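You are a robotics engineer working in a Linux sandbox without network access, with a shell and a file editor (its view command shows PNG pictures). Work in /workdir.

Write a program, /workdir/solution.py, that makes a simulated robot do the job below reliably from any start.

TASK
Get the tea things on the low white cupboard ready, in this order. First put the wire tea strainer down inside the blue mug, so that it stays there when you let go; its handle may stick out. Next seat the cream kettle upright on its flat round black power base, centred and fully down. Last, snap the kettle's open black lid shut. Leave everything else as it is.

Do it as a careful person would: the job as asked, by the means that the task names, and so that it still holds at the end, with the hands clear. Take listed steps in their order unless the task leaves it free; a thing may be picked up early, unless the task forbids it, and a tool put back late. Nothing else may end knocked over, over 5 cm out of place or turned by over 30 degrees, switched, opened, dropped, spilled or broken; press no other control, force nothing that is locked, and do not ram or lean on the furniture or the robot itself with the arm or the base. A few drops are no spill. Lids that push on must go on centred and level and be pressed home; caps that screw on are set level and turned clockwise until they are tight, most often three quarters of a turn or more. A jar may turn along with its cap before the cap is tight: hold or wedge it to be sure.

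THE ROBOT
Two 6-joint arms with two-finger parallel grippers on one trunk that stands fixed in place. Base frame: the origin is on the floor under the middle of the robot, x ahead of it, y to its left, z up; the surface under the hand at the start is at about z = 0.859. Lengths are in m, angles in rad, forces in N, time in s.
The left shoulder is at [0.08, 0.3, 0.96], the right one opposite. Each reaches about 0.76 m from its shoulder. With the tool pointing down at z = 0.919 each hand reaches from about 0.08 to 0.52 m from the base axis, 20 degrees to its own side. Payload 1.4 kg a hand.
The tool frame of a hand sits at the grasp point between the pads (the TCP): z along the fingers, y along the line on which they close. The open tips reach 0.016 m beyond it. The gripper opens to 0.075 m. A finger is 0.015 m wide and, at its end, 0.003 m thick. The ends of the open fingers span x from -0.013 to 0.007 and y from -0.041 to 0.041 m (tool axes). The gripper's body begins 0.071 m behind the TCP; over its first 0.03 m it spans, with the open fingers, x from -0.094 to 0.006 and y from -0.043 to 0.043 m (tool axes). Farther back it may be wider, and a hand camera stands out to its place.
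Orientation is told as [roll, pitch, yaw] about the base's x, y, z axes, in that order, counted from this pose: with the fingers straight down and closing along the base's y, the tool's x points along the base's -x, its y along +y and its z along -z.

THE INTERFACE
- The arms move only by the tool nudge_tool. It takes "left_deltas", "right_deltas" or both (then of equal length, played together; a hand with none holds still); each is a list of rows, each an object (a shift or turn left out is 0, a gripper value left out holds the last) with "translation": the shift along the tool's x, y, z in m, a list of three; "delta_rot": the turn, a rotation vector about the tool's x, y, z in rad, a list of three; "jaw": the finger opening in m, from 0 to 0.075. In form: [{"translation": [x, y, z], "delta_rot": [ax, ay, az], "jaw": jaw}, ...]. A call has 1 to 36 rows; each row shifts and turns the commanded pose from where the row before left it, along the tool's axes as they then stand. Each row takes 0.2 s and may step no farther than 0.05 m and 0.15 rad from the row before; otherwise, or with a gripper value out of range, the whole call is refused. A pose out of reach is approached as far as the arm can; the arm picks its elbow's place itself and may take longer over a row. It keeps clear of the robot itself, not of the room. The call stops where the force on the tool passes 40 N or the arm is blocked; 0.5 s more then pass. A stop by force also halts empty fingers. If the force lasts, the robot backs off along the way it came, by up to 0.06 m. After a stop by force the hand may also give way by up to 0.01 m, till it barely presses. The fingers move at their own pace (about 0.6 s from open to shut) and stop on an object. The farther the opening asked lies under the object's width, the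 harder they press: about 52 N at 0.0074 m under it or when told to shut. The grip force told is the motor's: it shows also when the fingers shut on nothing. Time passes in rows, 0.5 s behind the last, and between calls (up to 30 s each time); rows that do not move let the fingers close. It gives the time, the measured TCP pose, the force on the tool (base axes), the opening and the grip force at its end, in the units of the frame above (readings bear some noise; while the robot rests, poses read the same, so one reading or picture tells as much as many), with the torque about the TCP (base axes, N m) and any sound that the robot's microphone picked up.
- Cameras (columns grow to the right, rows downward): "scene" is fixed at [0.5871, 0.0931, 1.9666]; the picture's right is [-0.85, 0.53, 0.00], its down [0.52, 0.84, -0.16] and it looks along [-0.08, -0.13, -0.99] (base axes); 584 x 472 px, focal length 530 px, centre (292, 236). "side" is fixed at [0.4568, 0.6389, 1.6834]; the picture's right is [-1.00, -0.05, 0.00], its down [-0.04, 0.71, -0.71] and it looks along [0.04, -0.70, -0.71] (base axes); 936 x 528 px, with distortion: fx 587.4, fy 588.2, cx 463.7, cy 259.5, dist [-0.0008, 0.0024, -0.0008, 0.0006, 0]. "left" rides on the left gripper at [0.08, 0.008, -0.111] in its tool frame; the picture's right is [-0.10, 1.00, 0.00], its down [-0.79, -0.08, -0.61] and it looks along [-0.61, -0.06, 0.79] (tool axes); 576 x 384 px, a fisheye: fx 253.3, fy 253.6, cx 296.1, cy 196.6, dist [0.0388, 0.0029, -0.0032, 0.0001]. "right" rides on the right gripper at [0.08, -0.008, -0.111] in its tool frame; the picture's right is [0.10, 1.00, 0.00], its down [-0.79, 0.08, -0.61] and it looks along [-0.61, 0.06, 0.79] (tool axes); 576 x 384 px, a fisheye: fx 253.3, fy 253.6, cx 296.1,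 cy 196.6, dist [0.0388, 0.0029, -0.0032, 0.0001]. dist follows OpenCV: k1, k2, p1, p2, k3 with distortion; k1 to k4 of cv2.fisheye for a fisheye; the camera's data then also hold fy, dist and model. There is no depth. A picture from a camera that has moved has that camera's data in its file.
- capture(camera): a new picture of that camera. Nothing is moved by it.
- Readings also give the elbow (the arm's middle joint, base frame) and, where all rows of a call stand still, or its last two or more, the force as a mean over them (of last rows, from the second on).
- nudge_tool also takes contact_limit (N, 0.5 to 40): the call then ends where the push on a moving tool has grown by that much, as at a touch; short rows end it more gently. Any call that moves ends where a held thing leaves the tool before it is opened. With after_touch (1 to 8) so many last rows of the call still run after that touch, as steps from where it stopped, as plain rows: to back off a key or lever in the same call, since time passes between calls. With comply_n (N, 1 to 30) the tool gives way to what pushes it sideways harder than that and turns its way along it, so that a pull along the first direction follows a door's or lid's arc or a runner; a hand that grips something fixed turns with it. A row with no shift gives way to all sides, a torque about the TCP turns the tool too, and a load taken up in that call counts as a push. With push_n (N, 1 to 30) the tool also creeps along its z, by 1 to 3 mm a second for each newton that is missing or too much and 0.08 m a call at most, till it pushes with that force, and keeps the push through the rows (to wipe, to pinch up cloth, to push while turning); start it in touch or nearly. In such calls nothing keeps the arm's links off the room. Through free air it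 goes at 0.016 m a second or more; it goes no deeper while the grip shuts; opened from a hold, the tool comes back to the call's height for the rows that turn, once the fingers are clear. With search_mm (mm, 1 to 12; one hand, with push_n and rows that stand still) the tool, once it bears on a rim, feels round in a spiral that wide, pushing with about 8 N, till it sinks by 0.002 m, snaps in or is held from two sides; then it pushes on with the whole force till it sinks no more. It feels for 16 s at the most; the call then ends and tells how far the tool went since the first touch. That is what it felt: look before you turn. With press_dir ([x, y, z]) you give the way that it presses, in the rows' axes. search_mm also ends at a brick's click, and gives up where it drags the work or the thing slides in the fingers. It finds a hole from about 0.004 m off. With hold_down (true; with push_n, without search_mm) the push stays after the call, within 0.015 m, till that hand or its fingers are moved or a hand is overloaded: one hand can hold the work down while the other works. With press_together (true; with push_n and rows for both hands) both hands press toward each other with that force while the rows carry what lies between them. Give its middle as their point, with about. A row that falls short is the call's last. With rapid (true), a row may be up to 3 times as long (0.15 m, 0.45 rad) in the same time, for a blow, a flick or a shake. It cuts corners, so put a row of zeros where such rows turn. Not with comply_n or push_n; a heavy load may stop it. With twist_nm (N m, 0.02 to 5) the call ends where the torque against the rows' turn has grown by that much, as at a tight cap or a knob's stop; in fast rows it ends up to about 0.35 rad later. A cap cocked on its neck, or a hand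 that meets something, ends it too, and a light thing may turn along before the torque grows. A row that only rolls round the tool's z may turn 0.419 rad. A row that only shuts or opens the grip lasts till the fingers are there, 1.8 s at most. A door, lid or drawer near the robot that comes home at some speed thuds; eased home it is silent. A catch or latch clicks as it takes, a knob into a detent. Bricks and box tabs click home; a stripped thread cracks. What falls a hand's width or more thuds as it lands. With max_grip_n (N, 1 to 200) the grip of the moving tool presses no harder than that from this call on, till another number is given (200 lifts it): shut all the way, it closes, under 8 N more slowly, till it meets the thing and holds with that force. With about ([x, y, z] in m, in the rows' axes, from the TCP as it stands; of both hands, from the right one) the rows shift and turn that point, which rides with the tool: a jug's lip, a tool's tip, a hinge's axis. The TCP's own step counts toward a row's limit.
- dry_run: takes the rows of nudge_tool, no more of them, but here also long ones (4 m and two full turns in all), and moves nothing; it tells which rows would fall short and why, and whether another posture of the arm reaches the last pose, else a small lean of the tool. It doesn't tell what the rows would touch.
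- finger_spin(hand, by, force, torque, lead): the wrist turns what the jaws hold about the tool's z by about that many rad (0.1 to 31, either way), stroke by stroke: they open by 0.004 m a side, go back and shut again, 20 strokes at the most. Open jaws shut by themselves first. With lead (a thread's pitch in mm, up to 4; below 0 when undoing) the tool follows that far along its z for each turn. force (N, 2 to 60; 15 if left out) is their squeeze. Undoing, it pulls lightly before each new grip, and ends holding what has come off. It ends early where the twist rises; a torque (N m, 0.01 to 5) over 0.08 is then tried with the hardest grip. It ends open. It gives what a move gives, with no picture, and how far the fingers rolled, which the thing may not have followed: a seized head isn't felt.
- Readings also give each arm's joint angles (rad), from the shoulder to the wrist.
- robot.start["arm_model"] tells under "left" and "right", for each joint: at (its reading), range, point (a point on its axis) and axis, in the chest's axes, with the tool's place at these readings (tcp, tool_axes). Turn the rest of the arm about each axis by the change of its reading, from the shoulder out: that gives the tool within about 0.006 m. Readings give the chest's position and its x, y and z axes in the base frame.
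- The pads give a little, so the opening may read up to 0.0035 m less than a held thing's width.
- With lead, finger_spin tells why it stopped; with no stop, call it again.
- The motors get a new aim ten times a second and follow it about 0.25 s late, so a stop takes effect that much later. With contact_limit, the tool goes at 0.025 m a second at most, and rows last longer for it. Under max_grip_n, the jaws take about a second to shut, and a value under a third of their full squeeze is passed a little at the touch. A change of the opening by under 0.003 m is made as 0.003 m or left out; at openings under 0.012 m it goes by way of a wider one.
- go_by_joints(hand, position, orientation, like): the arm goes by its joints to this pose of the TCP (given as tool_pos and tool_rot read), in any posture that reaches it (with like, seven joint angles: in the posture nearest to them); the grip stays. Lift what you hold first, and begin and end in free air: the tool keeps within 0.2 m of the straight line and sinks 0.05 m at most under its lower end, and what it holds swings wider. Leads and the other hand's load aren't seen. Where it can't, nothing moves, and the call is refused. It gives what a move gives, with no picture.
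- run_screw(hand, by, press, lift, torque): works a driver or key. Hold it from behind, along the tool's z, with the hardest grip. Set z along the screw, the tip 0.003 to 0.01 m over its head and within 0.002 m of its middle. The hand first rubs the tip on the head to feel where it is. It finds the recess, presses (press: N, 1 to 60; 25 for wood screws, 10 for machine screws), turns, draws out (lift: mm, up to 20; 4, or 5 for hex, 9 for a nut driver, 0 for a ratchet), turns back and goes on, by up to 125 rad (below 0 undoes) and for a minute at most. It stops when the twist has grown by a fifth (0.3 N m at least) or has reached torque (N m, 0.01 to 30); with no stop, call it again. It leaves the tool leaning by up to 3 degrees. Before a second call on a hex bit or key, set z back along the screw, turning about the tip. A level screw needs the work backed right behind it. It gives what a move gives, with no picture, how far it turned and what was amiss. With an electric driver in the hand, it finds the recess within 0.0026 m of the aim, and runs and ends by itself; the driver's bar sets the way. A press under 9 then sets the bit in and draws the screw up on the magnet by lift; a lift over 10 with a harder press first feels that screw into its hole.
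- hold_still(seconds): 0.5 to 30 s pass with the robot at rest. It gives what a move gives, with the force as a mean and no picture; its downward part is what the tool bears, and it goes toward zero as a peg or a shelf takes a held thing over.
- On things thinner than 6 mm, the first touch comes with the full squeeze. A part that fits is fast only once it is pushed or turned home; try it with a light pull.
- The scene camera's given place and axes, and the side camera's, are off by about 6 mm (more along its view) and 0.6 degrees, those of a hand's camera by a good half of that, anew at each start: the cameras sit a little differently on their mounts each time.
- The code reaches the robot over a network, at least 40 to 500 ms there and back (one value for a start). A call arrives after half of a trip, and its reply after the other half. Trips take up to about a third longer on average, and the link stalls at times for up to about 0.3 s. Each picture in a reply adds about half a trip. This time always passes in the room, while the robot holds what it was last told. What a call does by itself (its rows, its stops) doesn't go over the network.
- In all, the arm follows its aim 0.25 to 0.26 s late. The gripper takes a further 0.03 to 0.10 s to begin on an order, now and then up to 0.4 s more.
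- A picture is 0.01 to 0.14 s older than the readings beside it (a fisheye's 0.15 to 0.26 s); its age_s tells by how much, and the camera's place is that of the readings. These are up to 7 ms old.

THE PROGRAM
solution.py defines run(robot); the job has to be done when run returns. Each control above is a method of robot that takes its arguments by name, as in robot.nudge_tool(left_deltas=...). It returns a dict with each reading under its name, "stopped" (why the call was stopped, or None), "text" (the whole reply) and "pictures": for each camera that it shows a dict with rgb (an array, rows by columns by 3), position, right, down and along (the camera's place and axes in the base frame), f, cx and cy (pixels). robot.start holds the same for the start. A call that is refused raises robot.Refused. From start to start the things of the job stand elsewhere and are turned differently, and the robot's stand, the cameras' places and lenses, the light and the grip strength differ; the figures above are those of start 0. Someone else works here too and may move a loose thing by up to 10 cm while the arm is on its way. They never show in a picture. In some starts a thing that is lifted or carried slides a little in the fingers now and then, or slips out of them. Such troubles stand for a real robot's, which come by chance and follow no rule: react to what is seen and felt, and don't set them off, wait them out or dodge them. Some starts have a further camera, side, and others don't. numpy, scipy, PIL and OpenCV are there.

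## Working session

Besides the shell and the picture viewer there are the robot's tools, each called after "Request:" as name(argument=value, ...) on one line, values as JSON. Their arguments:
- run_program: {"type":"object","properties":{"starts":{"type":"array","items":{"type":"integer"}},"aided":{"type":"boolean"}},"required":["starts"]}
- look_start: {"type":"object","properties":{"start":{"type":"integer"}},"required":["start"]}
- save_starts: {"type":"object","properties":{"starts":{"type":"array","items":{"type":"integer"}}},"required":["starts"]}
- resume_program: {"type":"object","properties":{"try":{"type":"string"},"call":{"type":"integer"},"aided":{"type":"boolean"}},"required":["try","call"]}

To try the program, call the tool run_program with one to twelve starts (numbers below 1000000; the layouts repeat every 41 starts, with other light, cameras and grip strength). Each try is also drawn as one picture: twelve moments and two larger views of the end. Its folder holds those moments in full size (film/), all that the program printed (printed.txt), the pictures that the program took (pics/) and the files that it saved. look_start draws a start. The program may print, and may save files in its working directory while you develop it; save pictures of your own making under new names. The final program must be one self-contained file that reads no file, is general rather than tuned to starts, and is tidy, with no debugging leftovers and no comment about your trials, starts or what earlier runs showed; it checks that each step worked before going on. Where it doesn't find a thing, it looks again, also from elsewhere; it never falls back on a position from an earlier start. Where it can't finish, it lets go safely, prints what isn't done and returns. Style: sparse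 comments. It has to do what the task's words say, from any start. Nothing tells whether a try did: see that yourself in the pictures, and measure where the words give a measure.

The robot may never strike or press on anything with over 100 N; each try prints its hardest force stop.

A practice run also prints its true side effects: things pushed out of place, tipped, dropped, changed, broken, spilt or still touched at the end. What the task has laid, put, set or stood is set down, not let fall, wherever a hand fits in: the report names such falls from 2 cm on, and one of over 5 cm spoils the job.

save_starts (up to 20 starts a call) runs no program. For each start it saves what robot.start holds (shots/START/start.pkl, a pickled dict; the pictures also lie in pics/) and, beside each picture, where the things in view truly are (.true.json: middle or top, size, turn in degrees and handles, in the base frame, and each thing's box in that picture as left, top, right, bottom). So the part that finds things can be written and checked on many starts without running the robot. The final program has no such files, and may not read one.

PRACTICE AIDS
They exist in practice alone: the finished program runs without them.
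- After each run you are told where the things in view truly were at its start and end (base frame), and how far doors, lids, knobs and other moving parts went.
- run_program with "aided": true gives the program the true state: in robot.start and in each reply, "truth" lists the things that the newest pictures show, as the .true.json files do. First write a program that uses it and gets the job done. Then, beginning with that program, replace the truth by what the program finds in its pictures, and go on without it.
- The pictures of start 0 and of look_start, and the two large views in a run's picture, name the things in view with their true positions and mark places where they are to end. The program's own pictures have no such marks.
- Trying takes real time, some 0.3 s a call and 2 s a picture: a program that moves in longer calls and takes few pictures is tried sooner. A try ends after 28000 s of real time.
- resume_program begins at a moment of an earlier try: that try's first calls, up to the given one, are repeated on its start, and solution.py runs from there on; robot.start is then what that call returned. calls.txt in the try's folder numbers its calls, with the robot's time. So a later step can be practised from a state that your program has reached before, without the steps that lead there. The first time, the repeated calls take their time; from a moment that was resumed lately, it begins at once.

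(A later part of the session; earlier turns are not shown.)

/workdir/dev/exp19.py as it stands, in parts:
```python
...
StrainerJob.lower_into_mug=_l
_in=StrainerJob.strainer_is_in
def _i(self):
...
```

```bash
cd /workdir; export OMP_NUM_THREADS=1; for r in 9 17 18 19; do echo "== $r"; grep -E "^[0-9]+ t|pinch|staged" runs/054_start$r/printed.txt | sed -n '/staged/,$p' | cut -c1-52 | sed 's/DOUBT strainer/D/; s/strainer_is_in/in/; s/  */ /g' | head -24 | paste -sd'|'; done
```

```text
== 9
Trying again: staged drop.|10 t73 s in D|11 t73 s find D|12 t73 s find D|13 t73 s find D|14 t73 s find D|15 t108 r find ba100/3 D|16 t108 r find ba100/3 D|17 t132 l find D|18 t132 l find D|19 t150 s find D|20 t150 s find D|21 t150 s in D|22 t150 s find D|23 t150 s find D|24 t150 s find D|25 t150 s find D|26 t200 r find ba100/3 D|27 t200 r find ba100/3|28 t217 s in D|29 t217 s find D|30 t217 s find D|31 t217 s find D|32 t217 s find D
== 17
Trying again: staged drop.|21 t145 s in D|22 t145 s find D|23 t145 s find | pinch: drag right [ 0.7 -0.08 -0.71] [-0.11 -0. |24 t164 r drag_strainer st57/8|25 t178 s in D|26 t178 s find D|27 t178 s find |28 t178 s in D|29 t178 s find D|30 t178 s find |31 t178 s in D|32 t178 s find D|33 t178 s find |34 t178 s in D|35 t178 s find D|36 t178 s find |37 t178 s in D|38 t178 s find D|39 t178 s find |40 t178 s in D|41 t178 s find D|42 t178 s find 
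== 18
Trying again: staged drop.|15 t103 s in D|16 t103 s find D|17 t103 s find st57/9| pinch: drag left [ 0.74 -0.27 -0.62] [-0.11 0.03|18 t130 l drag_strainer D|19 t141 s in D|20 t141 s find D|21 t141 s find D|22 t141 s find D|23 t141 s find D|24 t173 r find ba100/2 D|25 t173 r find ba100/2|26 t194 s in D|27 t194 s find D|28 t194 s find D|29 t194 s find D|30 t194 s find D|31 t229 r find ba100/2 D|32 t229 r find ba100/2 D|33 t248 l find ba100/6 D|34 t248 l find ba100/6 D|35 t269 s find D|36 t269 s find D
== 19
Trying again: staged drop.|10 t64 s in D|11 t64 s find D|12 t64 s find | pinch: drag left [ 0.68 0.24 -0.69] [-0.07 -0.02|13 t95 l drag_strainer ba100/1|14 t115 s in D|15 t115 s find D|16 t115 s find | pinch: drag left [ 0.76 0.08 -0.65] [-0.07 -0.02|17 t142 l drag_strainer ba100/4|18 t159 s in D|19 t159 s find D|20 t159 s find D|21 t159 s find D|22 t159 s find D|23 t194 r find ba100/2 D|24 t194 r find ba100/2|25 t214 s in D|26 t214 s find D|27 t214 s find D|28 t214 s find D|29 t214 s find D|30 t247 r find ba100/2 D
```

```bash
cd /workdir && ls && wc -l src/*.py && cat dev/build.sh && cat src/h_strainer.py
```

```text
__pycache__
dev
keep
pics
runs
shots
solution.py
src
start0
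   146 src/a_kin.py
   133 src/b_world.py
   163 src/c_shapes.py
   148 src/d_picture.py
   406 src/e_sight.py
   151 src/f_body.py
   110 src/g_look.py
   341 src/h_strainer.py
   344 src/i_kettle.py
    88 src/j_lid.py
    34 src/k_job.py
    11 src/z_run.py
  2075 total
#!/bin/bash
# usage: build.sh [experiment file]
cd /workdir
if [ -n "$1" ]; then cat src/[a-z]_*.py dev/devlib.py "$1" > solution.py; else python - <<'P'
import glob
open('/workdir/solution.py','w').write('\n\n'.join(open(f).read().strip('\n')+'\n' for f in sorted(glob.glob('/workdir/src/[a-z]_*.py'))))
P
fi
python -m py_compile solution.py
# ---------------------------------------------------------------- the strainer

PINCH_JAW, NEAR_JAW = 0.04, 0.026
OVER_MUG = 0.12
MESH_SHOWS = 0.55
STRAINER_BALLS = np.array([(0, 0, -0.004, 0.035), (0.04, 0, 0, 0.009), (-0.05, 0, 0, 0.009),
                           (-0.11, 0, 0, 0.009), (-0.133, 0, 0, 0.009)])


def balls_in_tool(held, balls):
    return np.hstack([place(held, balls[:, :3]), balls[:, 3:]])


def over(T, height):
    return shifted(backed(T, height / 2), UP * height / 2)


def is_raised(T):
    return T[..., 2, 3] > TABLE + 0.06


def lifted(T):
    """Where the tool goes with the strainer just pinched: straight up if that lies on the mug's rim."""
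    return np.where(is_raised(T)[..., None, None], shifted(T, 0.05 * UP), over(T, 0.04))


def pinch(S, along, dip, cant, roll, jaw=PINCH_JAW):
    """Tool poses that pinch the handle's wires, and the strainer's pose in the tool once the pads have squared it."""
    along, dip, cant, roll = np.broadcast_arrays(along, dip, cant, roll)
    lean = turn(cant[..., None] * S[:3, 0])
    wires = S[:3, 3] - along[..., None] * S[:3, 0]
    T = pose(wires, lean @ tool_axes(yaw_of(S), dip, roll))
    tips = [(x, y, 0.016) for x in (0.005, -0.008) for y in (-jaw / 2, jaw / 2)]
    height = np.maximum(wires[..., 2] - 0.01 - 0.01 * np.abs(cant), TABLE - 0.004)
    T = backed(T, ((height - place(T, tips)[..., 2].min(-1)) / -T[..., 2, 2])[..., None])
    squaring = turn(-X_AXIS * wrap(4 * np.arctan2(S[2, 1], S[2, 2])) / 4)
    return T, np.linalg.inv(T) @ pose(S[:3, 3], lean @ S[:3, :3] @ squaring)


def at_bowl(S, axes):
    """Tool poses and an opening that put the fingertips in the bowl if that is open upward, or else astride it."""
    x, y, _ = spot(S, -0.016 * UP)
    height, jaw = (0.016, 0.012) if S[2, 2] > 0.7 else (0.02, 0.05)
    return backed(pose([x, y, TABLE + height], axes), 0.016), jaw


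class StrainerJob(Watcher):
    def plan_dip(self, hand, held):
        """Merit and pose of the best way into the mug for the strainer as it is held."""
        yaw, tilt = combinations(ALL_ROUND[::2], np.arange(0.05, 0.56, 0.1))
        side = -1 if held[2, 2] > 0.4 else 1
        down = strainer_in_mug(self.sight.where("mug"), yaw, tilt, side) @ np.linalg.inv(held)
        merit = self.ease(hand, down, 0.035, touch=("mug",), skip=("strainer",))
        stages = shifted(down, OVER_MUG * UP), shifted(backed(down, 0.07), 0.03 * UP)
        merit = self.least_ease(merit, hand, stages, 0.035, skip=("strainer",))
        merit += 0.1 - 0.3 * np.abs(tilt - 0.4) - 0.05 * np.abs(inverse(hand, down)[0][:, 4:]).sum(1)
        i = merit.argmax()
        return merit[i], (yaw[i], tilt[i], side)

    def rate_pinches(self, hand, tools):
        merit = self.ease(hand, tools, PINCH_JAW, 0.015, touch=("table",), skip=("strainer",))
        return self.least_ease(merit, hand, (over(tools, 0.05), lifted(tools)), PINCH_JAW, 0.015, skip=("strainer",))

    def pinches(self, S, hand, rolls):
        """The free pinches with their merits, best first."""
        spots = [0.06, 0.07, 0.082] if is_raised(S) else [0.07, 0.082, 0.094]
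        ways = np.array(combinations(spots, np.arange(0.85, 2.7, 0.15), [0, -0.17, 0.17, -0.34, 0.34], rolls)).T
        self.furnish(hand)
        merit = self.rate_pinches(hand, pinch(S, *ways.T)[0])
        along, dip, cant, _ = ways.T
        merit -= 4 * np.abs(along - 0.08) + 0.2 * np.abs(dip - 1.5) + np.abs(cant) * (0.8 + 50 * (along - 0.07)) + 0.1 * (hand == "left")
        # The higher fingertip has to get under the wires' top.
        merit[S[2, 3] - along * S[2, 0] - TABLE < np.where(cant, 0.003 + 0.02 * np.abs(cant), -1)] = -1
        return [(merit[i], ways[i]) for i in np.argsort(-merit) if merit[i] > -0.2]

    def plan_pick(self, S):
        """Merit, hand and way of the best pinch that also goes into the mug, with the camera over the bowl."""
        best = (-1.0, None, None)
        for hand in ("right", "left"):
            for merit, way in self.pinches(S, hand, [np.pi]):
                if merit > best[0]:
                    best = max(best, (min(merit, self.plan_dip(hand, pinch(S, *way)[1])[0]), hand, way), key=lambda b: b[0])
        return best

    def plan_lay(self, hand, held):
        """Merit and tool pose for laying the held strainer down where it is easy to take up again."""
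        room, blender = self.furnish(hand), self.sight.where("blender")[:3, 3]
        draws = self.rng.uniform([blender[0] - 0.17, blender[1], -np.pi], [blender[0], blender[1] + 0.55, np.pi], (1200, 3))
        lie = min(LIES, key=lambda lie: lie[2, :3] @ held[2, :3])
        S = pose(np.c_[draws[:, :2], np.full(len(draws), TABLE)], turn(draws[:, 2:] * UP)) @ lie
        balls = place(S, STRAINER_BALLS[:, :3])
        clear = (room.distance(balls, ("table", "strainer")) - STRAINER_BALLS[:, 3]).min(1) > 0.02
        S = S[clear & (balls[..., 0].min(1) > room.front + 0.03)]
        tools = shifted(S @ np.linalg.inv(held), 0.002 * UP)
        merit, best = self.rate_pinches(hand, tools), (-1.0, None)
        for i in np.argsort(-merit + 0.1 * np.abs(inverse(hand, tools)[0] - self.sight.posture(hand)).max(1))[:60]:
            if merit[i] > best[0] and best[0] < 0.8:
                best = max(best, (min(merit[i], self.plan_pick(S[i])[0]), tools[i]), key=lambda b: b[0])
        return best

    def plan_drag(self, hand, S):
        """Merit and way (tool axes, shift) for drawing the strainer out of a corner; its handle trails behind."""
        room, contacts = self.furnish(hand), {"touch": ("table",), "skip": ("strainer",)}
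        yaw, dip, roll = self.rng.uniform([-np.pi, 0.6, -0.3], [np.pi, 1.57, 0.3], (1500, 3)).T
        axes = tool_axes(yaw, dip, roll + np.pi * self.rng.integers(2, size=len(roll)))
        tools, jaw = at_bowl(S, axes if abs(S[2, 2]) > 0.7 else axes[np.abs(axes[:, :, 1] @ S[:3, 2]) > 0.85])
        merit = self.least_ease(np.ones(len(tools)), hand, (tools, over(tools, 0.07)), jaw, 0.012, **contacts)
        good = np.argsort(-merit - 0.1 * tools[:, 0, 2])[:30]
        best = (-1.0, None)
        for way, length in zip(*combinations(ALL_ROUND[::6], [0.04, 0.07, 0.11, 0.16])):
            shifts, tail, gap = np.linspace(0, length, 7)[1:, None] * heading(way), spot(S, -0.13 * X_AXIS), 1.0
            for bowl in S[:3, 3] + shifts:
                tail = bowl + 0.13 * unit(tail - bowl)
                gap = min(gap, *room.distance(np.linspace(bowl, tail, 4), ("table", "strainer")) - [0.033, 0.005, 0.005, 0.005])
            if gap < -0.004 or min(bowl[0] - 0.03, tail[0]) < room.front + 0.015:
                continue
            stages = [shifted(tools[good], shift) for shift in shifts]
            ease = self.least_ease(merit[good], hand, [*stages, over(stages[-1], 0.07)], jaw, 0.012, **contacts)
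            if ease.max() > max(best[0] - 0.3, 0):
                end = pose(bowl, turn(UP * (np.arctan2(*(bowl - tail)[1::-1]) - yaw_of(S))) @ S[:3, :3])
                after = max([p[0] for either in SIDE for p in self.pinches(end, either, [0, np.pi])[:1]], default=-1)
                found = min(ease.max() + 0.3, 0.7 + gap / 0.01, after) - 0.5 * length
                best = max(best, (found, (tools[good[ease.argmax()], :3, :3], shifts[-1])), key=lambda b: b[0])
        return best

    def drag_strainer(self, hand, way):
        sight, (axes, shift) = self.sight, way
        T, jaw = at_bowl(sight.where("strainer"), axes)
        self.travel(hand, over(T, 0.07), jaw)
        self.look_at_strainer(hand)
        T = at_bowl(sight.where("strainer"), axes)[0]
        self.settle(hand, over(T, 0.04), 0.002, tries=2)
        self.settle(hand, T, 0.003, tries=2)
        self.handled.add("strainer")
        self.doubted.add("strainer")
        sight.put("strainer", shifted(sight.where("strainer"), shift))
        self.slide(hand, shifted(T, shift), step=0.01)
        self.slide(hand, over(self.tool(hand), 0.07))

    def look_at_strainer(self, hand):
        sight = self.sight
        S, picture = sight.where("strainer"), self.picture(hand)
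        if "strainer" in self.handled and abs(S[2, 2]) > 0.9 and not is_raised(S):
            sight.choose_lie(hand, picture, self.last["scene"].pose[:3, 3], "strainer", LIES[:2])
        self.take_in(hand, picture)
        if "strainer" in self.doubted or S[2, 2] * sight.where("strainer")[2, 2] < -0.5:
            raise Lost("the strainer doesn't lie as it seemed to")

    def pick_strainer(self, hand, way):
        sight = self.sight

        def tool_at(height):
            return over(pinch(sight.where("strainer"), *way)[0], height)

        self.travel(hand, tool_at(0.05), PINCH_JAW)
        self.look_at_strainer(hand)
        self.settle(hand, tool_at(0.022), 0.002)
        if not is_raised(sight.where("strainer")):
            self.look(hand, "strainer")
        self.settle(hand, tool_at(0.0), 0.0015, tries=3)
        self.handled.add("strainer")
        T, held = pinch(sight.where("strainer"), *way, NEAR_JAW)
        if way[2]:
            # Leaning fingers reach lower once they are nearly shut.
            self.grip(hand, NEAR_JAW)
            self.settle(hand, T, 0.001, tries=2)
        self.grip(hand, 0.0)
        sight.put("strainer", held, [0.003, 0.001, 0.002, 0.05, 0.05, 0.03], hand)
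        self.load[hand] = balls_in_tool(held, STRAINER_BALLS)
        self.slide(hand, lifted(self.tool(hand)))
        self.picked_at = self.tool(hand)
        self.check_strainer(hand)

    def fingers_empty(self, hand):
        """The opening tells this only if the wires lie side by side between the pads."""
        return self.sight.jaw[hand] < 0.006 and abs(self.sight.value["strainer"][1, 1]) > 0.7

    def check_strainer(self, hand, *needed):
        sight = self.sight
        if self.fingers_empty(hand):
            self.doubted.add("strainer")
            raise Lost("the strainer isn't in the fingers")
        sight.loosen("strainer", [0.004, 0.0005, 0.001, 0.01, 0.07, 0.012], np.linalg.inv(sight.value["strainer"])[:3, 3])
        self.look(hand, "strainer", *needed)
        self.load[hand] = balls_in_tool(sight.value["strainer"], STRAINER_BALLS)

    def lay_strainer(self, hand):
        T = self.plan_lay(hand, self.sight.value["strainer"])[1]
        if T is None:
            raise Trouble("there is no place to lay the strainer down")
        self.travel(hand, over(T, 0.04))
        self.settle(hand, T, 0.002, tries=2)
        self.let_go(hand, "strainer", PINCH_JAW)
        self.slide(hand, over(self.tool(hand), 0.06))
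        self.doubted.add("strainer")

    def lower_into_mug(self, hand, down):
        """The bowl is a close fit in the mouth; where it sticks on the rim, a small circle frees it."""
        ring = self.sight.value["strainer"][:3, 3]
        self.settle(hand, shifted(down, 0.095 * UP), 0.001, ring)
        for height in (0.07, 0.055, 0.04, 0.02):
            T = shifted(down, height * UP)
            miss = self.settle(hand, T, 0.002, ring, 1 + (height > 0.06))
            if 0.008 < miss < 0.022:
                self.slide(hand, *shifted(T, circle(0.005, 0, 7)[0]), step=0.004)
                miss = self.settle(hand, T, 0.002, ring, 1)
            if miss > 0.012:
                return False
        self.settle(hand, down, 0.002, ring, 2)
        return True

    def dip_strainer(self, hand):
        """Lowers the held strainer into the mug and lets go; False if it is held the wrong way for that."""
        sight = self.sight
        self.furnish(hand)
        merit, way = self.plan_dip(hand, sight.value["strainer"])
        if merit < 0.1:
            return False

        def tool_at(height):
            return shifted(strainer_in_mug(sight.where("mug"), *way), UP * height) @ np.linalg.inv(sight.value["strainer"])

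        self.travel(hand, self.vantage(hand, tool_at(OVER_MUG), "mug"))
        self.check_strainer(hand, "mug")
        self.furnish(hand)
        merit, way = self.plan_dip(hand, sight.value["strainer"])
        if merit < 0:
            return False
        self.travel(hand, tool_at(OVER_MUG))
        self.check_strainer(hand, "mug")
        if not self.lower_into_mug(hand, tool_at(0.0)):
            self.slide(hand, tool_at(OVER_MUG))
            self.doubted.add("mug")
            raise Lost("the strainer didn't go into the mug")
        self.let_go(hand, "strainer", 0.035)
        sight.loosen("strainer", [0.002, 0.002, 0.002, 0.1, 0.15, 0.1])
        self.slide(hand, shifted(backed(self.tool(hand), 0.07), 0.03 * UP))
        self.look(hand)
        return True

    def let_go(self, hand, name, jaw):
        if name in self.sight.holder:
            self.sight.hand_over(name, None, [0.003, 0.003, 0.003, 0.02, 0.02, 0.02])
        self.load[hand] = None
        self.grip(hand, jaw)

    def look_at_rim(self, hand):
        """Looks at the mug from the side, from where all round its rim is in view."""
        sight, picture = self.sight, self.last.get(hand) or self.picture(hand)
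        poses = sight.now(hand, picture)
        round_rim = place(poses["mug"], np.vstack([circle(0.07, z, 10)[0] for z in (0.1, 0.17)]))
        yaw, aside, away = self.rng.uniform([-1.2, -0.7, 0.15], [1.2, 0.7, 0.22], (80, 3)).T
        tools = pose(poses["mug"][:3, 3] + 0.21 * UP - away[:, None] * heading(yaw), tool_axes(yaw + aside, 0.8))
        seen = [sight.unhidden(picture, {**poses, "camera": T @ np.linalg.inv(poses[hand]) @ poses["camera"]}, round_rim, "mug").mean()
                for T in tools]
        self.furnish(hand)
        self.travel(hand, tools[np.argmax(self.ease(hand, tools, sight.jaw[hand], 0.04) + seen - away)])
        self.look(hand, "mug")

    def seek_at_mug(self, hand):
        """From above, the mesh shows in the mouth both if it is in the mug and if it has caught on the rim."""
        sight = self.sight
        from_above = sight.mesh_in_mouth("scene", self.last["scene"])
        if from_above < MESH_SHOWS:
            return
        self.look_at_rim(hand)
        M, views = sight.where("mug"), {camera: self.last[camera] for camera in ("scene", hand)}
        merit, S = sight.match_handle(views, strainer_on_rim(M, *combinations(ALL_ROUND, np.arange(1.2, 1.7, 0.06))))
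        found = merit + np.nan_to_num(sight.mesh_in_mouth(hand, views[hand]), nan=0.5) > 1.2
        if not found:
            merit, S = sight.match_handle(views, strainer_in_mug(M, *combinations(ALL_ROUND, np.arange(0.3, 0.63, 0.04), [1, -1])))
            found = merit + np.nan_to_num(from_above, nan=0.7) > 1.2
        self.go_home(hand)
        if found:
            sight.put("strainer", S, [0.004, 0.004, 0.004, 0.1, 0.04, 0.04])
            self.doubted.discard("strainer")

    def strainer_is_in(self):
        for hand in SIDE:
            self.go_home(hand)
        self.find("mug")
        self.look("scene", "mug")
        if "strainer" in self.doubted or self.verdict["strainer"][1] < 0.2:
            self.doubted.add("strainer")
            self.seek_at_mug("right" if self.sight.where("mug")[1, 3] < 0.05 else "left")
        return self.bowl_under(0.075)

    def bowl_under(self, height):
        """Whether the strainer lies loose with the middle of its ring in the mug, under this height."""
        sight = self.sight
        if self.doubted & {"mug", "strainer"} or "strainer" in sight.holder:
            return False
        return from_can(spot(np.linalg.inv(sight.where("mug")), sight.where("strainer")[:3, 3]), 0.025, 0, height) < 0

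    def fetch_strainer(self):
        """Takes a pinch that leads into the mug, or else one for laying it down elsewhere, or else drags it clear."""
        S = self.sight.where("strainer")
        merit, hand, way = self.plan_pick(S)
        options = [(merit, self.pick_strainer, hand, way)]
        for hand in SIDE if merit < 0.35 else ():
            options += [(merit - 0.3, self.pick_strainer, hand, way) for merit, way in self.pinches(S, hand, [0, np.pi])[:1]]
            if not is_raised(S):
                merit, way = self.plan_drag(hand, S)
                options.append((0.5 * merit - 0.5, self.drag_strainer, hand, way))
        merit, action, hand, way = max(options, key=lambda option: option[0])
        if merit < -0.5:
            if not is_raised(S):
                self.doubted.add("strainer")
            raise Lost("the strainer is out of reach")
        self.go_home(other(hand))
        action(hand, way)

    def put_strainer_in_mug(self):
        sight = self.sight
        for attempt in range(24):
            hand = sight.holder.get("strainer")
            if attempt == 3:
                self.handled.add("strainer")
            try:
                if hand and self.fingers_empty(hand):
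                    self.let_go(hand, "strainer", PINCH_JAW)
                    self.doubted.add("strainer")
                    self.slide(hand, over(self.tool(hand), 0.03))
                elif hand:
                    if "mug" in self.doubted:
                        self.travel(hand, self.picked_at)
                        self.seek("scene")
                    if self.doubted & {"mug", "strainer"} or not self.dip_strainer(hand):
                        self.lay_strainer(hand)
                elif "strainer" in self.handled and self.strainer_is_in():
                    break
                else:
                    self.find(*THINGS)
                    self.fetch_strainer()
            except Lost as reason:
                print(f"Trying again: {reason}.")
        if not self.bowl_under(MUG_HEIGHT + 0.01):
            raise Trouble("the strainer isn't in the mug")
        if not self.bowl_under(0.075):
            print("The strainer's bowl hangs in the mug, but its handle and hook rest on the rim.")
        self.watched.discard("strainer")
```

```bash
cd /workdir && cat src/k_job.py src/z_run.py && cat dev/exp11.py
```

```text
# ---------------------------------------------------------------- the whole job


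class Job(LidJob):
    def get_ready(self):
        self.seek("scene")
        for hand in SIDE:
            self.slide(hand, shifted(self.tool(hand), 0.07 * UP), step=0.03)
            self.go_home(hand)
        self.seek("scene")

    def stand_clear(self):
        """Sets down whatever is still held and takes the hands away."""
        for hand in SIDE:
            for clear_up in (self.empty_hand, self.go_home):
                try:
                    clear_up(hand)
                except (Trouble, self.robot.Refused) as reason:
                    print(f"While clearing the {hand} hand: {reason}.")

    def empty_hand(self, hand):
        if self.sight.holder.get("kettle") == hand:
            self.set_kettle_down(hand)
        if self.sight.holder.get("strainer") == hand:
            self.lay_strainer(hand)

    def check_result(self):
        self.stand_clear()
        self.look("scene")
        self.find("kettle", "base", "mug")
        if self.sight.mesh_in_mouth("scene", self.last["scene"]) < MESH_SHOWS:
            raise Trouble("the strainer doesn't show in the mug any more")
        if not self.kettle_is_seated(1.4):
            raise Trouble("the kettle doesn't look seated any more")
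def run(robot):
    job = Job(robot)
    steps = [("looking round", job.get_ready), ("strainer in the mug", job.put_strainer_in_mug),
             ("kettle on its base", job.put_kettle_on_base), ("lid shut", job.shut_lid), ("last check", job.check_result)]
    try:
        while steps:
            steps[0][1]()
            print(f"Done: {steps.pop(0)[0]}.")
    except (Trouble, robot.Refused) as reason:
        job.stand_clear()
        print(f"Stopped: {reason}. Not done: {', '.join(name for name, _ in steps)}.")

for _n in ('put_strainer_in_mug','put_kettle_on_base','shut_lid'):
    def _wrap(f,n):
        def g(B):
            f(B); S=B.sight; pickle.dump((S.state(),B.aim,B.way,B.fitted,S.joints),open(f'state_{n[:5]}.pkl','wb')); print('==',n,f"t{B.reply['t']:.0f}")
        return g
    setattr(Job,_n,_wrap(getattr(Job,_n),_n))
_run=run
def run(robot):
    try: _run(robot)
    finally: pad()
```

```bash
cd /workdir && cat src/a_kin.py src/b_world.py src/c_shapes.py
```

```text
import cv2
import numpy as np
from scipy.spatial.transform import Rotation

TABLE = 0.86
UP = np.array([0.0, 0.0, 1.0])
SIDE = {"left": 1, "right": -1}

# ---------------------------------------------------------------- geometry


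def unit(v):
    v = np.asarray(v, float)
    return v / np.maximum(np.linalg.norm(v, axis=-1, keepdims=True), 1e-9)


def turn(vector):
    return Rotation.from_rotvec(vector).as_matrix()


def turn_of(matrix):
    return Rotation.from_matrix(matrix).as_rotvec()


def heading(angle):
    angle = np.asarray(angle, float)
    return np.stack([np.cos(angle), np.sin(angle), 0 * angle], -1)


def wrap(angle):
    return (angle + np.pi) % (2 * np.pi) - np.pi


def pose(position, axes):
    position, axes = np.asarray(position, float), np.asarray(axes, float)
    T = np.zeros(np.broadcast_shapes(position.shape[:-1], axes.shape[:-2]) + (4, 4))
    T[..., :3, :3], T[..., :3, 3], T[..., 3, 3] = axes, position, 1
    return T


def place(T, points):
    return np.asarray(points, float) @ np.swapaxes(T[..., :3, :3], -1, -2) + T[..., None, :3, 3]


def spot(T, point):
    return T[..., :3, :3] @ np.asarray(point, float) + T[..., :3, 3]


def shifted(T, vector):
    return pose(T[..., :3, 3] + vector, T[..., :3, :3])


def backed(T, distance):
    return shifted(T, -distance * T[..., :3, 2])


def standing(x, y, yaw=0.0):
    return pose([x, y, TABLE], turn(UP * yaw))


def combinations(*choices):
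    return [grid.ravel() for grid in np.meshgrid(*choices, indexing="ij")]


def tool_axes(yaw, dip, roll=0.0):
    """Fingers point along the heading yaw, dip below level; with no roll the camera hangs below."""
    yaw, dip, roll = np.broadcast_arrays(yaw, dip, roll)
    c, s = np.cos(dip)[..., None], np.sin(dip)[..., None]
    z = heading(yaw) * c - UP * s
    x = -heading(yaw) * s - UP * c
    x = x * np.cos(roll)[..., None] + np.cross(z, x) * np.sin(roll)[..., None]
    return np.stack([x, np.cross(z, x), z], -1)


def between(A, B, step=0.03, angle=0.1):
    """Poses on the straight way from A (left out) to B."""
    w, d = turn_of(A[:3, :3].T @ B[:3, :3]), B[:3, 3] - A[:3, 3]
    n = max(1, int(np.ceil(max(np.linalg.norm(d) / step, np.linalg.norm(w) / angle))))
    k = np.arange(1, n + 1)[:, None] / n
    return pose(A[:3, 3] + k * d, A[:3, :3] @ turn(k * w))


# ---------------------------------------------------------------- arm kinematics

UPPER, FORE, WRIST, ELBOW_KINK = 0.264, 0.2523, 0.074, 0.24
WRIST_IN_TOOL = np.array([-0.044, 0.0, -0.1663])
FINGERS_DOWN = np.diag([-1.0, 1.0, -1.0])
Q_LOW = np.array([-2.0, -1.53, 0.40, -1.535, -1.535, -2.059])
Q_HIGH = np.array([2.0, 2.05, 3.05, 1.535, 1.535, 2.059])


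def arm_root(hand):
    return np.array([0.06, 0.3 * SIDE[hand], 0.96])


def forward(hand, q):
    """Tool pose, and shoulder, elbow, wrist pitch joint, wrist centre and wrist motor direction."""
    q = np.moveaxis(np.asarray(q, float), -1, 0)
    out, across = heading(q[0]), heading(q[0] + np.pi / 2)

    def ray(a):
        return out * np.sin(a)[..., None] + UP * np.cos(a)[..., None]

    pitch = q[1] + q[2] + q[3]
    shoulder = arm_root(hand) + 0.02 * out
    elbow = shoulder + UPPER * ray(q[1])
    knuckle = elbow + FORE * ray(q[1] + q[2] - ELBOW_KINK)
    wrist = knuckle + WRIST * ray(pitch)
    z = ray(pitch) * np.cos(q[4])[..., None] + across * np.sin(q[4])[..., None]
    x0 = ray(pitch + np.pi / 2)
    x = x0 * np.cos(q[5])[..., None] + np.cross(z, x0) * np.sin(q[5])[..., None]
    axes = np.stack([x, np.cross(z, x), z], -1)
    return pose(wrist - axes @ WRIST_IN_TOOL, axes), (shoulder, elbow, knuckle, wrist, -x0)


def inverse(hand, T):
    """Joint angles and their least distance from a limit (below 0: out of reach)."""
    x, z = T[..., :3, 0], T[..., :3, 2]
    w = spot(T, WRIST_IN_TOOL) - arm_root(hand)
    yaw = np.arctan2(w[..., 1], w[..., 0])
    out = heading(yaw)
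    pitch = np.arctan2((z * out).sum(-1), z[..., 2]) % (2 * np.pi)
    swing = np.arcsin(np.clip((z * heading(yaw + np.pi / 2)).sum(-1), -1, 1))
    x0 = out * np.cos(pitch)[..., None] - UP * np.sin(pitch)[..., None]
    roll = np.arctan2((np.cross(x0, x) * z).sum(-1), (x0 * x).sum(-1))
    r = np.hypot(w[..., 0], w[..., 1]) - 0.02 - WRIST * np.sin(pitch)
    h = w[..., 2] - WRIST * np.cos(pitch)
    bend = np.arccos(np.clip((r * r + h * h - UPPER**2 - FORE**2) / (2 * UPPER * FORE), -1, 1))
    lift = np.arctan2(r, h) - np.arctan2(FORE * np.sin(bend), UPPER + FORE * np.cos(bend))
    q = np.stack([yaw, lift, bend + ELBOW_KINK, pitch - lift - bend - ELBOW_KINK, swing, roll], -1)
    return q, np.minimum(q - Q_LOW, Q_HIGH - q).min(-1)


def read_pose(reply, hand):
    axes = Rotation.from_euler("xyz", reply[hand + "_tool_rot"]).as_matrix() @ FINGERS_DOWN
    return pose(reply[hand + "_tool_pos"], axes)


def rows_along(start, path):
    rows = []
    for A, B in zip([start, *path[:-1]], path):
        step = np.linalg.inv(A) @ B
        rows.append({"translation": step[:3, 3].tolist(), "delta_rot": turn_of(step[:3, :3]).tolist()})
    return rows


# ---------------------------------------------------------------- keeping clear


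def _hand_balls():
    balls = [(0.0, 0.0, -0.12, 0.010), (0.03, 0.0, -0.12, 0.010), (0.055, 0.0, -0.12, 0.010), (0.087, 0.0, -0.12, 0.022)]
    balls += [(x, y, -0.086, 0.019) for x in (-0.078, -0.044, -0.01) for y in (-0.028, 0.0, 0.028)]
    balls += [(-0.044, 0.0, z, 0.033) for z in (-0.115, -0.14, -0.166)]
    return np.array(balls)


HAND_BALLS = _hand_balls()
FINGER_BALLS = np.array([(-0.002, 0.002, 0.011, 0.005), (-0.004, 0.003, -0.002, 0.008), (-0.008, 0.006, -0.018, 0.011),
                         (-0.005, 0.009, -0.036, 0.012), (-0.022, 0.006, -0.036, 0.011), (-0.008, 0.012, -0.056, 0.015),
                         (-0.036, 0.01, -0.056, 0.013), (-0.06, 0.006, -0.061, 0.010), (-0.083, 0.006, -0.064, 0.010)])


def robot_balls(hand, q, jaw, load=None):
    """Centres and radii of balls round the arm, then the fingers, then what is carried."""
    T, (shoulder, elbow, knuckle, wrist, motor) = forward(hand, q)
    arm = [(shoulder + (elbow - shoulder) * k, 0.04) for k in (0.5, 0.75, 1)]
    arm += [(elbow + (knuckle - elbow) * k, 0.045) for k in (0.17, 0.34, 0.5, 0.67, 0.84, 1)]
    arm += [((knuckle + wrist) / 2, 0.038), (wrist + 0.04 * motor, 0.037), (wrist + 0.07 * motor, 0.038)]
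    finger = FINGER_BALLS + [0, jaw / 2, 0, 0]
    tool = np.vstack([HAND_BALLS, finger, finger * [1, -1, 1, 1]] + ([] if load is None else [load]))
    centres = np.concatenate([np.stack([c for c, _ in arm], -2), place(T, tool[:, :3])], -2)
    return centres, np.r_[[r for _, r in arm], tool[:, 3]]


FIRST_FINGER_BALL = 12 + len(HAND_BALLS)


def from_can(p, radius, low, high, at=(0.0, 0.0)):
    side = np.hypot(p[..., 0] - at[0], p[..., 1] - at[1]) - radius
    over = np.maximum(p[..., 2] - high, low - p[..., 2])
    return np.hypot(np.maximum(side, 0), np.maximum(over, 0)) + np.minimum(np.maximum(side, over), 0)


def from_bar(p, a, b, radius):
    a, d = np.asarray(a, float), np.subtract(b, a)
    k = np.clip((p - a) @ d / (d @ d), 0, 1)
    return np.linalg.norm(p - a - k[..., None] * d, axis=-1) - radius


def from_part(name, p):
    """Distance of points, given in a thing's own frame, from one of its parts."""
    if name == "kettle":
        body = from_can(p, np.interp(p[..., 2], [0.05, 0.2], [0.079, 0.064]), 0, 0.2)
        spout = from_bar(p, (-0.05, 0, 0.17), (-0.07, 0, 0.19), 0.012)
        switch = from_bar(p, (0.035, -0.06, 0.024), (0.058, -0.1, 0.024), 0.016)
        return np.min([body, spout, switch], 0)
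    if name == "kettle handle":
        corners = [(0.06, 0, 0.176), (0.122, 0, 0.172), (0.126, 0, 0.05), (0.07, 0, 0.04)]
        return np.min([from_bar(p, a, b, 0.013) for a, b in zip(corners, corners[1:])], 0)
    if name == "kettle lid":
        disc = from_can(p[..., [1, 2, 0]], 0.064, 0.043, 0.07, (0.0, 0.26))
        return np.minimum(disc, from_bar(p, (0.06, 0, 0.263), (0.08, 0, 0.265), 0.013))
    if name == "mug":
        return np.minimum(from_can(p, 0.04, 0, 0.095), from_bar(p, (0.062, 0, 0.035), (0.062, 0, 0.065), 0.016))
    if name == "base":
        return from_can(p, 0.09, 0, 0.026)
    if name == "strainer":
        return np.minimum(from_can(p, 0.038, -0.033, 0.002), from_bar(p, (0.04, 0, 0), (-0.134, 0, 0), 0.008))
    if name == "blender":
        body = np.minimum(from_can(p, 0.086, 0, 0.14), from_can(p, 0.075, 0, 0.385))
        dial = from_bar(p, (-0.07, 0, 0.085), (-0.082, 0, 0.085), 0.026)
        return np.minimum(np.minimum(body, dial), from_bar(p, (0, -0.105, 0.23), (0, -0.105, 0.33), 0.02))
    raise KeyError(name)


class Room:
    """What the arms have to keep clear of; the poses of things are in the base frame."""

    def __init__(self):
        self.things = {}
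        self.front, self.wall = 0.3, 0.9
        self.lid_open = True
        self.bars = []

    def distance(self, p, skip=()):
        gaps = [self.wall - p[..., 0], from_can(p, 0.04, 0, 2.0),
                np.hypot(np.maximum(p[..., 0] - 0.17, 0), np.maximum(p[..., 2] - 0.9, 0))]
        if "table" not in skip:
            gaps.append(p[..., 2] - TABLE)
        for name in ("kettle", "kettle handle", "kettle lid", "mug", "base", "strainer", "blender"):
            T = self.things.get(name.split()[0])
            if T is not None and name not in skip and (self.lid_open or name != "kettle lid"):
                gaps.append(from_part(name, (p - T[:3, 3]) @ T[:3, :3]))
        gaps += [from_bar(p, *bar) for bar in self.bars]
        return np.min(gaps, 0)

    def clearance(self, hand, q, jaw, load=None, touch=(), skip=()):
        """Least gap round the arm; fingers and load may meet the parts in touch, everything those in skip."""
        centres, radii = robot_balls(hand, q, jaw, load)
        n = FIRST_FINGER_BALL
        arm = self.distance(centres[..., :n, :], skip) - radii[:n]
        tips = self.distance(centres[..., n:, :], (*skip, *touch)) - radii[n:]
        gap = np.minimum(arm.min(-1), tips.min(-1))
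        # A load is kept over the cupboard.
        return gap if load is None else np.minimum(gap, centres[..., -len(load), 0] - self.front)


def joint_line(a, b, step=0.04):
    n = max(1, int(np.ceil(np.abs(b - a).max() / step)))
    return a + (b - a) * np.arange(1, n + 1)[:, None] / n


def find_way(gap, start, goal, rng, want=0.03):
    """Joint path with the best blend of shortness and room; gap(q) tells the room at each posture."""
    ends = gap(np.stack([start, goal]))

    def rate(stops):
        path = np.vstack([joint_line(a, b) for a, b in zip([start, *stops], [*stops, goal])])
        away = np.stack([np.abs(path - start).max(1), np.abs(path - goal).max(1)], 1)
        need = np.minimum(want, (np.minimum(ends, want) - 0.003 + 0.05 * away).min(1))
        short = np.maximum(need - gap(path), 0).max()
        return 0.04 * len(path) + 400 * short, short, path

    best, stops = rate([]), []
    for attempt in range(700):
        if best[1] == 0 and (not stops or attempt > 120):
            break
        if stops and attempt % 3:
            trial = [s + rng.normal(0, rng.choice([0.05, 0.2]), 6) for s in stops]
        else:
            shares = np.sort(rng.uniform(0.1, 0.9, rng.integers(1, 3)))
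            trial = [start + k * (goal - start) + rng.normal(0, 0.4, 6) for k in shares]
        trial = [np.clip(s, Q_LOW + 0.15, Q_HIGH - 0.15) for s in trial]
        rated = rate(trial)
        if rated[0] < best[0]:
            best, stops = rated, trial
    return best[2] if best[1] < 0.4 * want else None


# ---------------------------------------------------------------- outlines
# An outline is a table of edge points: place, tangent, outward direction and kind.
# A thing's frame stands on the surface with x toward its handle; the strainer's lies in its ring, x away from the handle.

DARK, BLUE, CREAM, WIRE, STEP = range(5)
X_AXIS, Y_AXIS = np.eye(3)[:2]
HINGE = np.array([0.062, 0.0, 0.199])
LID_OPEN, LID_AJAR = 1.43, 0.05
SEAT, MUG_FLOOR, MUG_HEIGHT = 0.0165, 0.007, 0.095
CUPBOARD_FRONT, CUPBOARD_BACK = -0.1936, 0.27


def edges(points, along, outward, kind, keep=True):
    n = len(points)
    table = np.hstack([points, np.broadcast_to(along, (n, 3)), np.broadcast_to(outward, (n, 3)), np.full((n, 1), kind)])
    return table[np.broadcast_to(keep, n)]


def moved_edges(T, table):
    axes = T[:3, :3].T
    return np.hstack([place(T, table[:, :3]), table[:, 3:6] @ axes, table[:, 6:9] @ axes, table[:, 9:]])


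def circle(radius, z, n=40):
    a = (np.arange(n) + 0.5) * 2 * np.pi / n
    return heading(a) * radius + UP * z, heading(a + np.pi / 2), heading(a)


def line(a, b, outward, kind, n):
    a, d = np.asarray(a, float), np.subtract(b, a)
    return edges(a + d * ((np.arange(n) + 0.5) / n)[:, None], unit(d), outward, kind)


def facing(eye, points, normals):
    return (unit(eye - points) * normals).sum(1)


def flanks(eye, heights, radii, kind, n):
    z = np.linspace(heights[0] + 0.01, heights[-1] - 0.012, n)
    r = np.interp(z, heights, radii)
    slope = (np.interp(z + 1e-3, heights, radii) - r)[:, None] / 1e-3
    c = (r + slope[:, 0] * (eye[2] - z)) / max(np.hypot(eye[0], eye[1]), 1e-6)
    outs = [heading(np.arctan2(eye[1], eye[0]) + s * np.arccos(np.clip(c, -1, 1))) for s in (1, -1)]
    return [edges(o * r[:, None] + UP * z[:, None], o * slope + UP, o - UP * slope, kind, np.abs(c) < 0.9) for o in outs]


def tube(eye, path, radius, kind):
    middle = np.insert(np.array(path, float), 1, 0, axis=1)
    along = unit(np.gradient(middle, axis=0))
    across = np.cross(along, unit(eye - middle))
    keep = np.linalg.norm(across, axis=1) > 0.4
    return [edges(middle + s * radius * unit(across), along, s * unit(across), kind, keep) for s in (1, -1)]


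def lid_pose(angle):
    return pose(HINGE, turn(Y_AXIS * angle)) @ pose([-0.06, 0, 0], np.eye(3))


def lid_outline(eye, angle):
    """The lid as a lens that is cut off straight at the spout."""
    T, half = lid_pose(angle), np.array([0.0587, 0.0587, 0.0085])
    eye = spot(np.linalg.inv(T), eye)
    view = unit(eye / half)
    u = unit(np.cross(view, [0.3, 0.2, 1]))
    _, along, out = circle(1, 0, 36)
    basis = np.stack([u, np.cross(view, u), view])
    along, out = along @ basis, out @ basis
    keep = (out[:, 0] > -0.68) & ((out[:, 0] < 0.85) | (np.abs(out[:, 2]) > 0.5))
    if angle < 0.5:
        keep &= out[:, :2] @ unit(eye)[:2] < 0.1
    parts = [edges(out * half + [0, 0, 0.001], unit(along * half), unit(out / half), DARK, keep)]
    if angle > 0.5 and abs(unit(eye)[2]) > 0.5:
        parts.append(line((-0.042, -0.035, 0.002), (-0.042, 0.035, 0.002), -X_AXIS, DARK, 7))
    return moved_edges(T, np.vstack(parts))


def kettle_outline(eye, lid, on_base):
    p, t, o = circle(0.078, 0.0, 56)
    front = facing(eye, p, o)
    parts = [edges(p, t, -UP, DARK, (front > 0.15) & (not on_base)),
             edges(circle(0.0787, 0.0137, 56)[0], t, 0.3 * UP - o, DARK, front > (-0.07 if on_base else 0.15))]
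    parts += flanks(eye, [0.015, 0.04, 0.08, 0.19], [0.0787, 0.077, 0.0726, 0.0594], CREAM, 12)
    if eye[2] > 0.3:
        p, t, o = circle(0.0556, 0.19)
        parts.append(edges(p, t, o, DARK, (np.abs(o[:, 0]) < 0.73) & ((facing(eye, p, o) > 0.1) | (lid > 0.5))))
    path = [(0.078, 0.177), (0.088, 0.178), (0.098, 0.178), (0.107, 0.174), (0.115, 0.167), (0.12, 0.157)]
    path += [(0.1216 + 0.0051 * k, 0.146 - 0.076 * k) for k in np.linspace(0, 1, 9)]
    path += [(0.1255, 0.061), (0.1205, 0.052), (0.112, 0.0445), (0.102, 0.041), (0.092, 0.039)]
    parts += tube(eye, path, 0.0109, DARK)
    parts.append(lid_outline(eye, lid))
    if eye[2] > 0.3:
        near, far, half, z = 0.099, 0.123, 0.0125, 0.026
        paddle = [line((near, s * half, z), (far, s * half, z), s * Y_AXIS, DARK, 3) for s in (1, -1)]
        paddle.append(line((far, -half, z), (far, half, z), X_AXIS, DARK, 3))
        parts.append(moved_edges(pose([0, 0, 0], turn(-1.047 * UP)), np.vstack(paddle)))
    return parts


def mug_handle_outline(eye):
    table = np.vstack(tube(eye, [(0.047, 0.078), (0.055, 0.078), (0.063, 0.073), (0.069, 0.064), (0.071, 0.054),
                                 (0.069, 0.044), (0.062, 0.035), (0.052, 0.029)], 0.0065, BLUE))
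    sight = table[:, None, :3] + unit(eye - table[:, None, :3]) * np.linspace(-0.12, 0.12, 41)[:, None]
    return table[from_can(sight, 0.039, 0, MUG_HEIGHT).min(1) > 0.001]


def mug_outline(eye):
    p, t, o = circle(0.036, 0.0, 28)
    front = facing(eye, p, o) > 0.15
    parts = [edges(p, t, -UP, BLUE, front), edges(circle(0.0382, 0.0922, 28)[0], t, UP, BLUE, front)]
    parts += flanks(eye, [0, 0.095], [0.0362, 0.0384], BLUE, 7)
    parts.append(mug_handle_outline(eye))
    if unit(eye)[2] > 0.8:
        parts.append(edges(circle(0.0372, 0.094, 28)[0], t, -o, DARK))
        p = circle(0.031, 0.009, 28)[0]
        at_rim = p + (eye - p) * (MUG_HEIGHT - 0.009) / (eye[2] - 0.009)
        parts.append(edges(p, t, o, DARK, np.hypot(at_rim[:, 0], at_rim[:, 1]) < 0.032))
    return parts


def base_outline(eye):
    n = 128 if np.linalg.norm(eye) < 0.4 else 64
    p, t, o = circle(0.0894, 0.0, n)
    front = facing(eye, p, o)
    return [edges(p, t, o, DARK, front > 0), edges(circle(0.0899, 0.0186, n)[0], t, o, DARK, front <= 0)]


def strainer_outline(eye):
    near = np.linalg.norm(eye) < 0.28
    parts = [edges(*circle(0.0366, 0, 44), STEP) if near else edges(*circle(0.0338, 0, 44), WIRE)]
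    for s in (1, -1):
        parts.append(line((-0.038, s * 0.0095, -0.001), (-0.055, s * 0.006, -0.001), Y_AXIS, WIRE, 6 if near else 3))
        parts.append(line((-0.055, s * 0.006, -0.001), (-0.133, s * 0.0078, -0.0015), Y_AXIS, WIRE, 13))
    p, t, o = circle(0.0075, -0.0015, 12)
    parts.append(edges(p - 0.1325 * X_AXIS, t, o, WIRE, o[:, 0] < 0))
    return parts


def blender_outline(eye):
    p, t, o = circle(0.0515, 0.148, 28)
    parts = [edges(p, t, -UP, DARK, facing(eye, p, o) > 0.15)]
    p, t, o = circle(0.0362, 0, 20)
    dial = moved_edges(pose([-0.08, 0, 0.0806], turn(-1.51 * Y_AXIS)), edges(p, t, o, DARK))
    parts.append(dial[unit(eye - dial[:, :3])[:, 0] < -0.4])
    parts.append(edges(*circle(0.0735, 0.356), DARK, eye[2] > 0.8))
    if eye[2] > 0.8:
        parts += [line((-0.085, -0.034, 0.081), (-0.085, 0.034, 0.081), -X_AXIS, DARK, 8)]
    parts.append(line((CUPBOARD_FRONT, -0.1, -0.003), (CUPBOARD_FRONT, 0.68, -0.003), X_AXIS, WIRE, 36))
    return parts


def gripper_hulls(jaw):
    hulls = [[(x, y, z) for x in (-0.095, 0.003) for y in (-0.047, 0.047) for z in (-0.068, -0.1)]]
    finger = [(0.005, 0, 0.016), (0.005, 0.003, 0.016), (-0.008, 0, 0.016), (0.005, 0.008, -0.011),
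              (0.005, 0.024, -0.05), (0.005, 0.024, -0.068), (0.005, 0, -0.068), (-0.05, 0, -0.046), (-0.05, 0.02, -0.068)]
    hulls += [[(x, s * (jaw / 2 + y), z) for x, y, z in finger] for s in (1, -1)]
    return [np.array(h) for h in hulls]


def outline(name, eye, lid, on_base=False):
    """The edges of a thing as seen from eye, a point in the thing's own frame."""
    if name == "kettle":
        return np.vstack(kettle_outline(eye, lid, on_base))
    return np.vstack({"mug": mug_outline, "base": base_outline, "blender": blender_outline, "strainer": strainer_outline}[name](eye))
```

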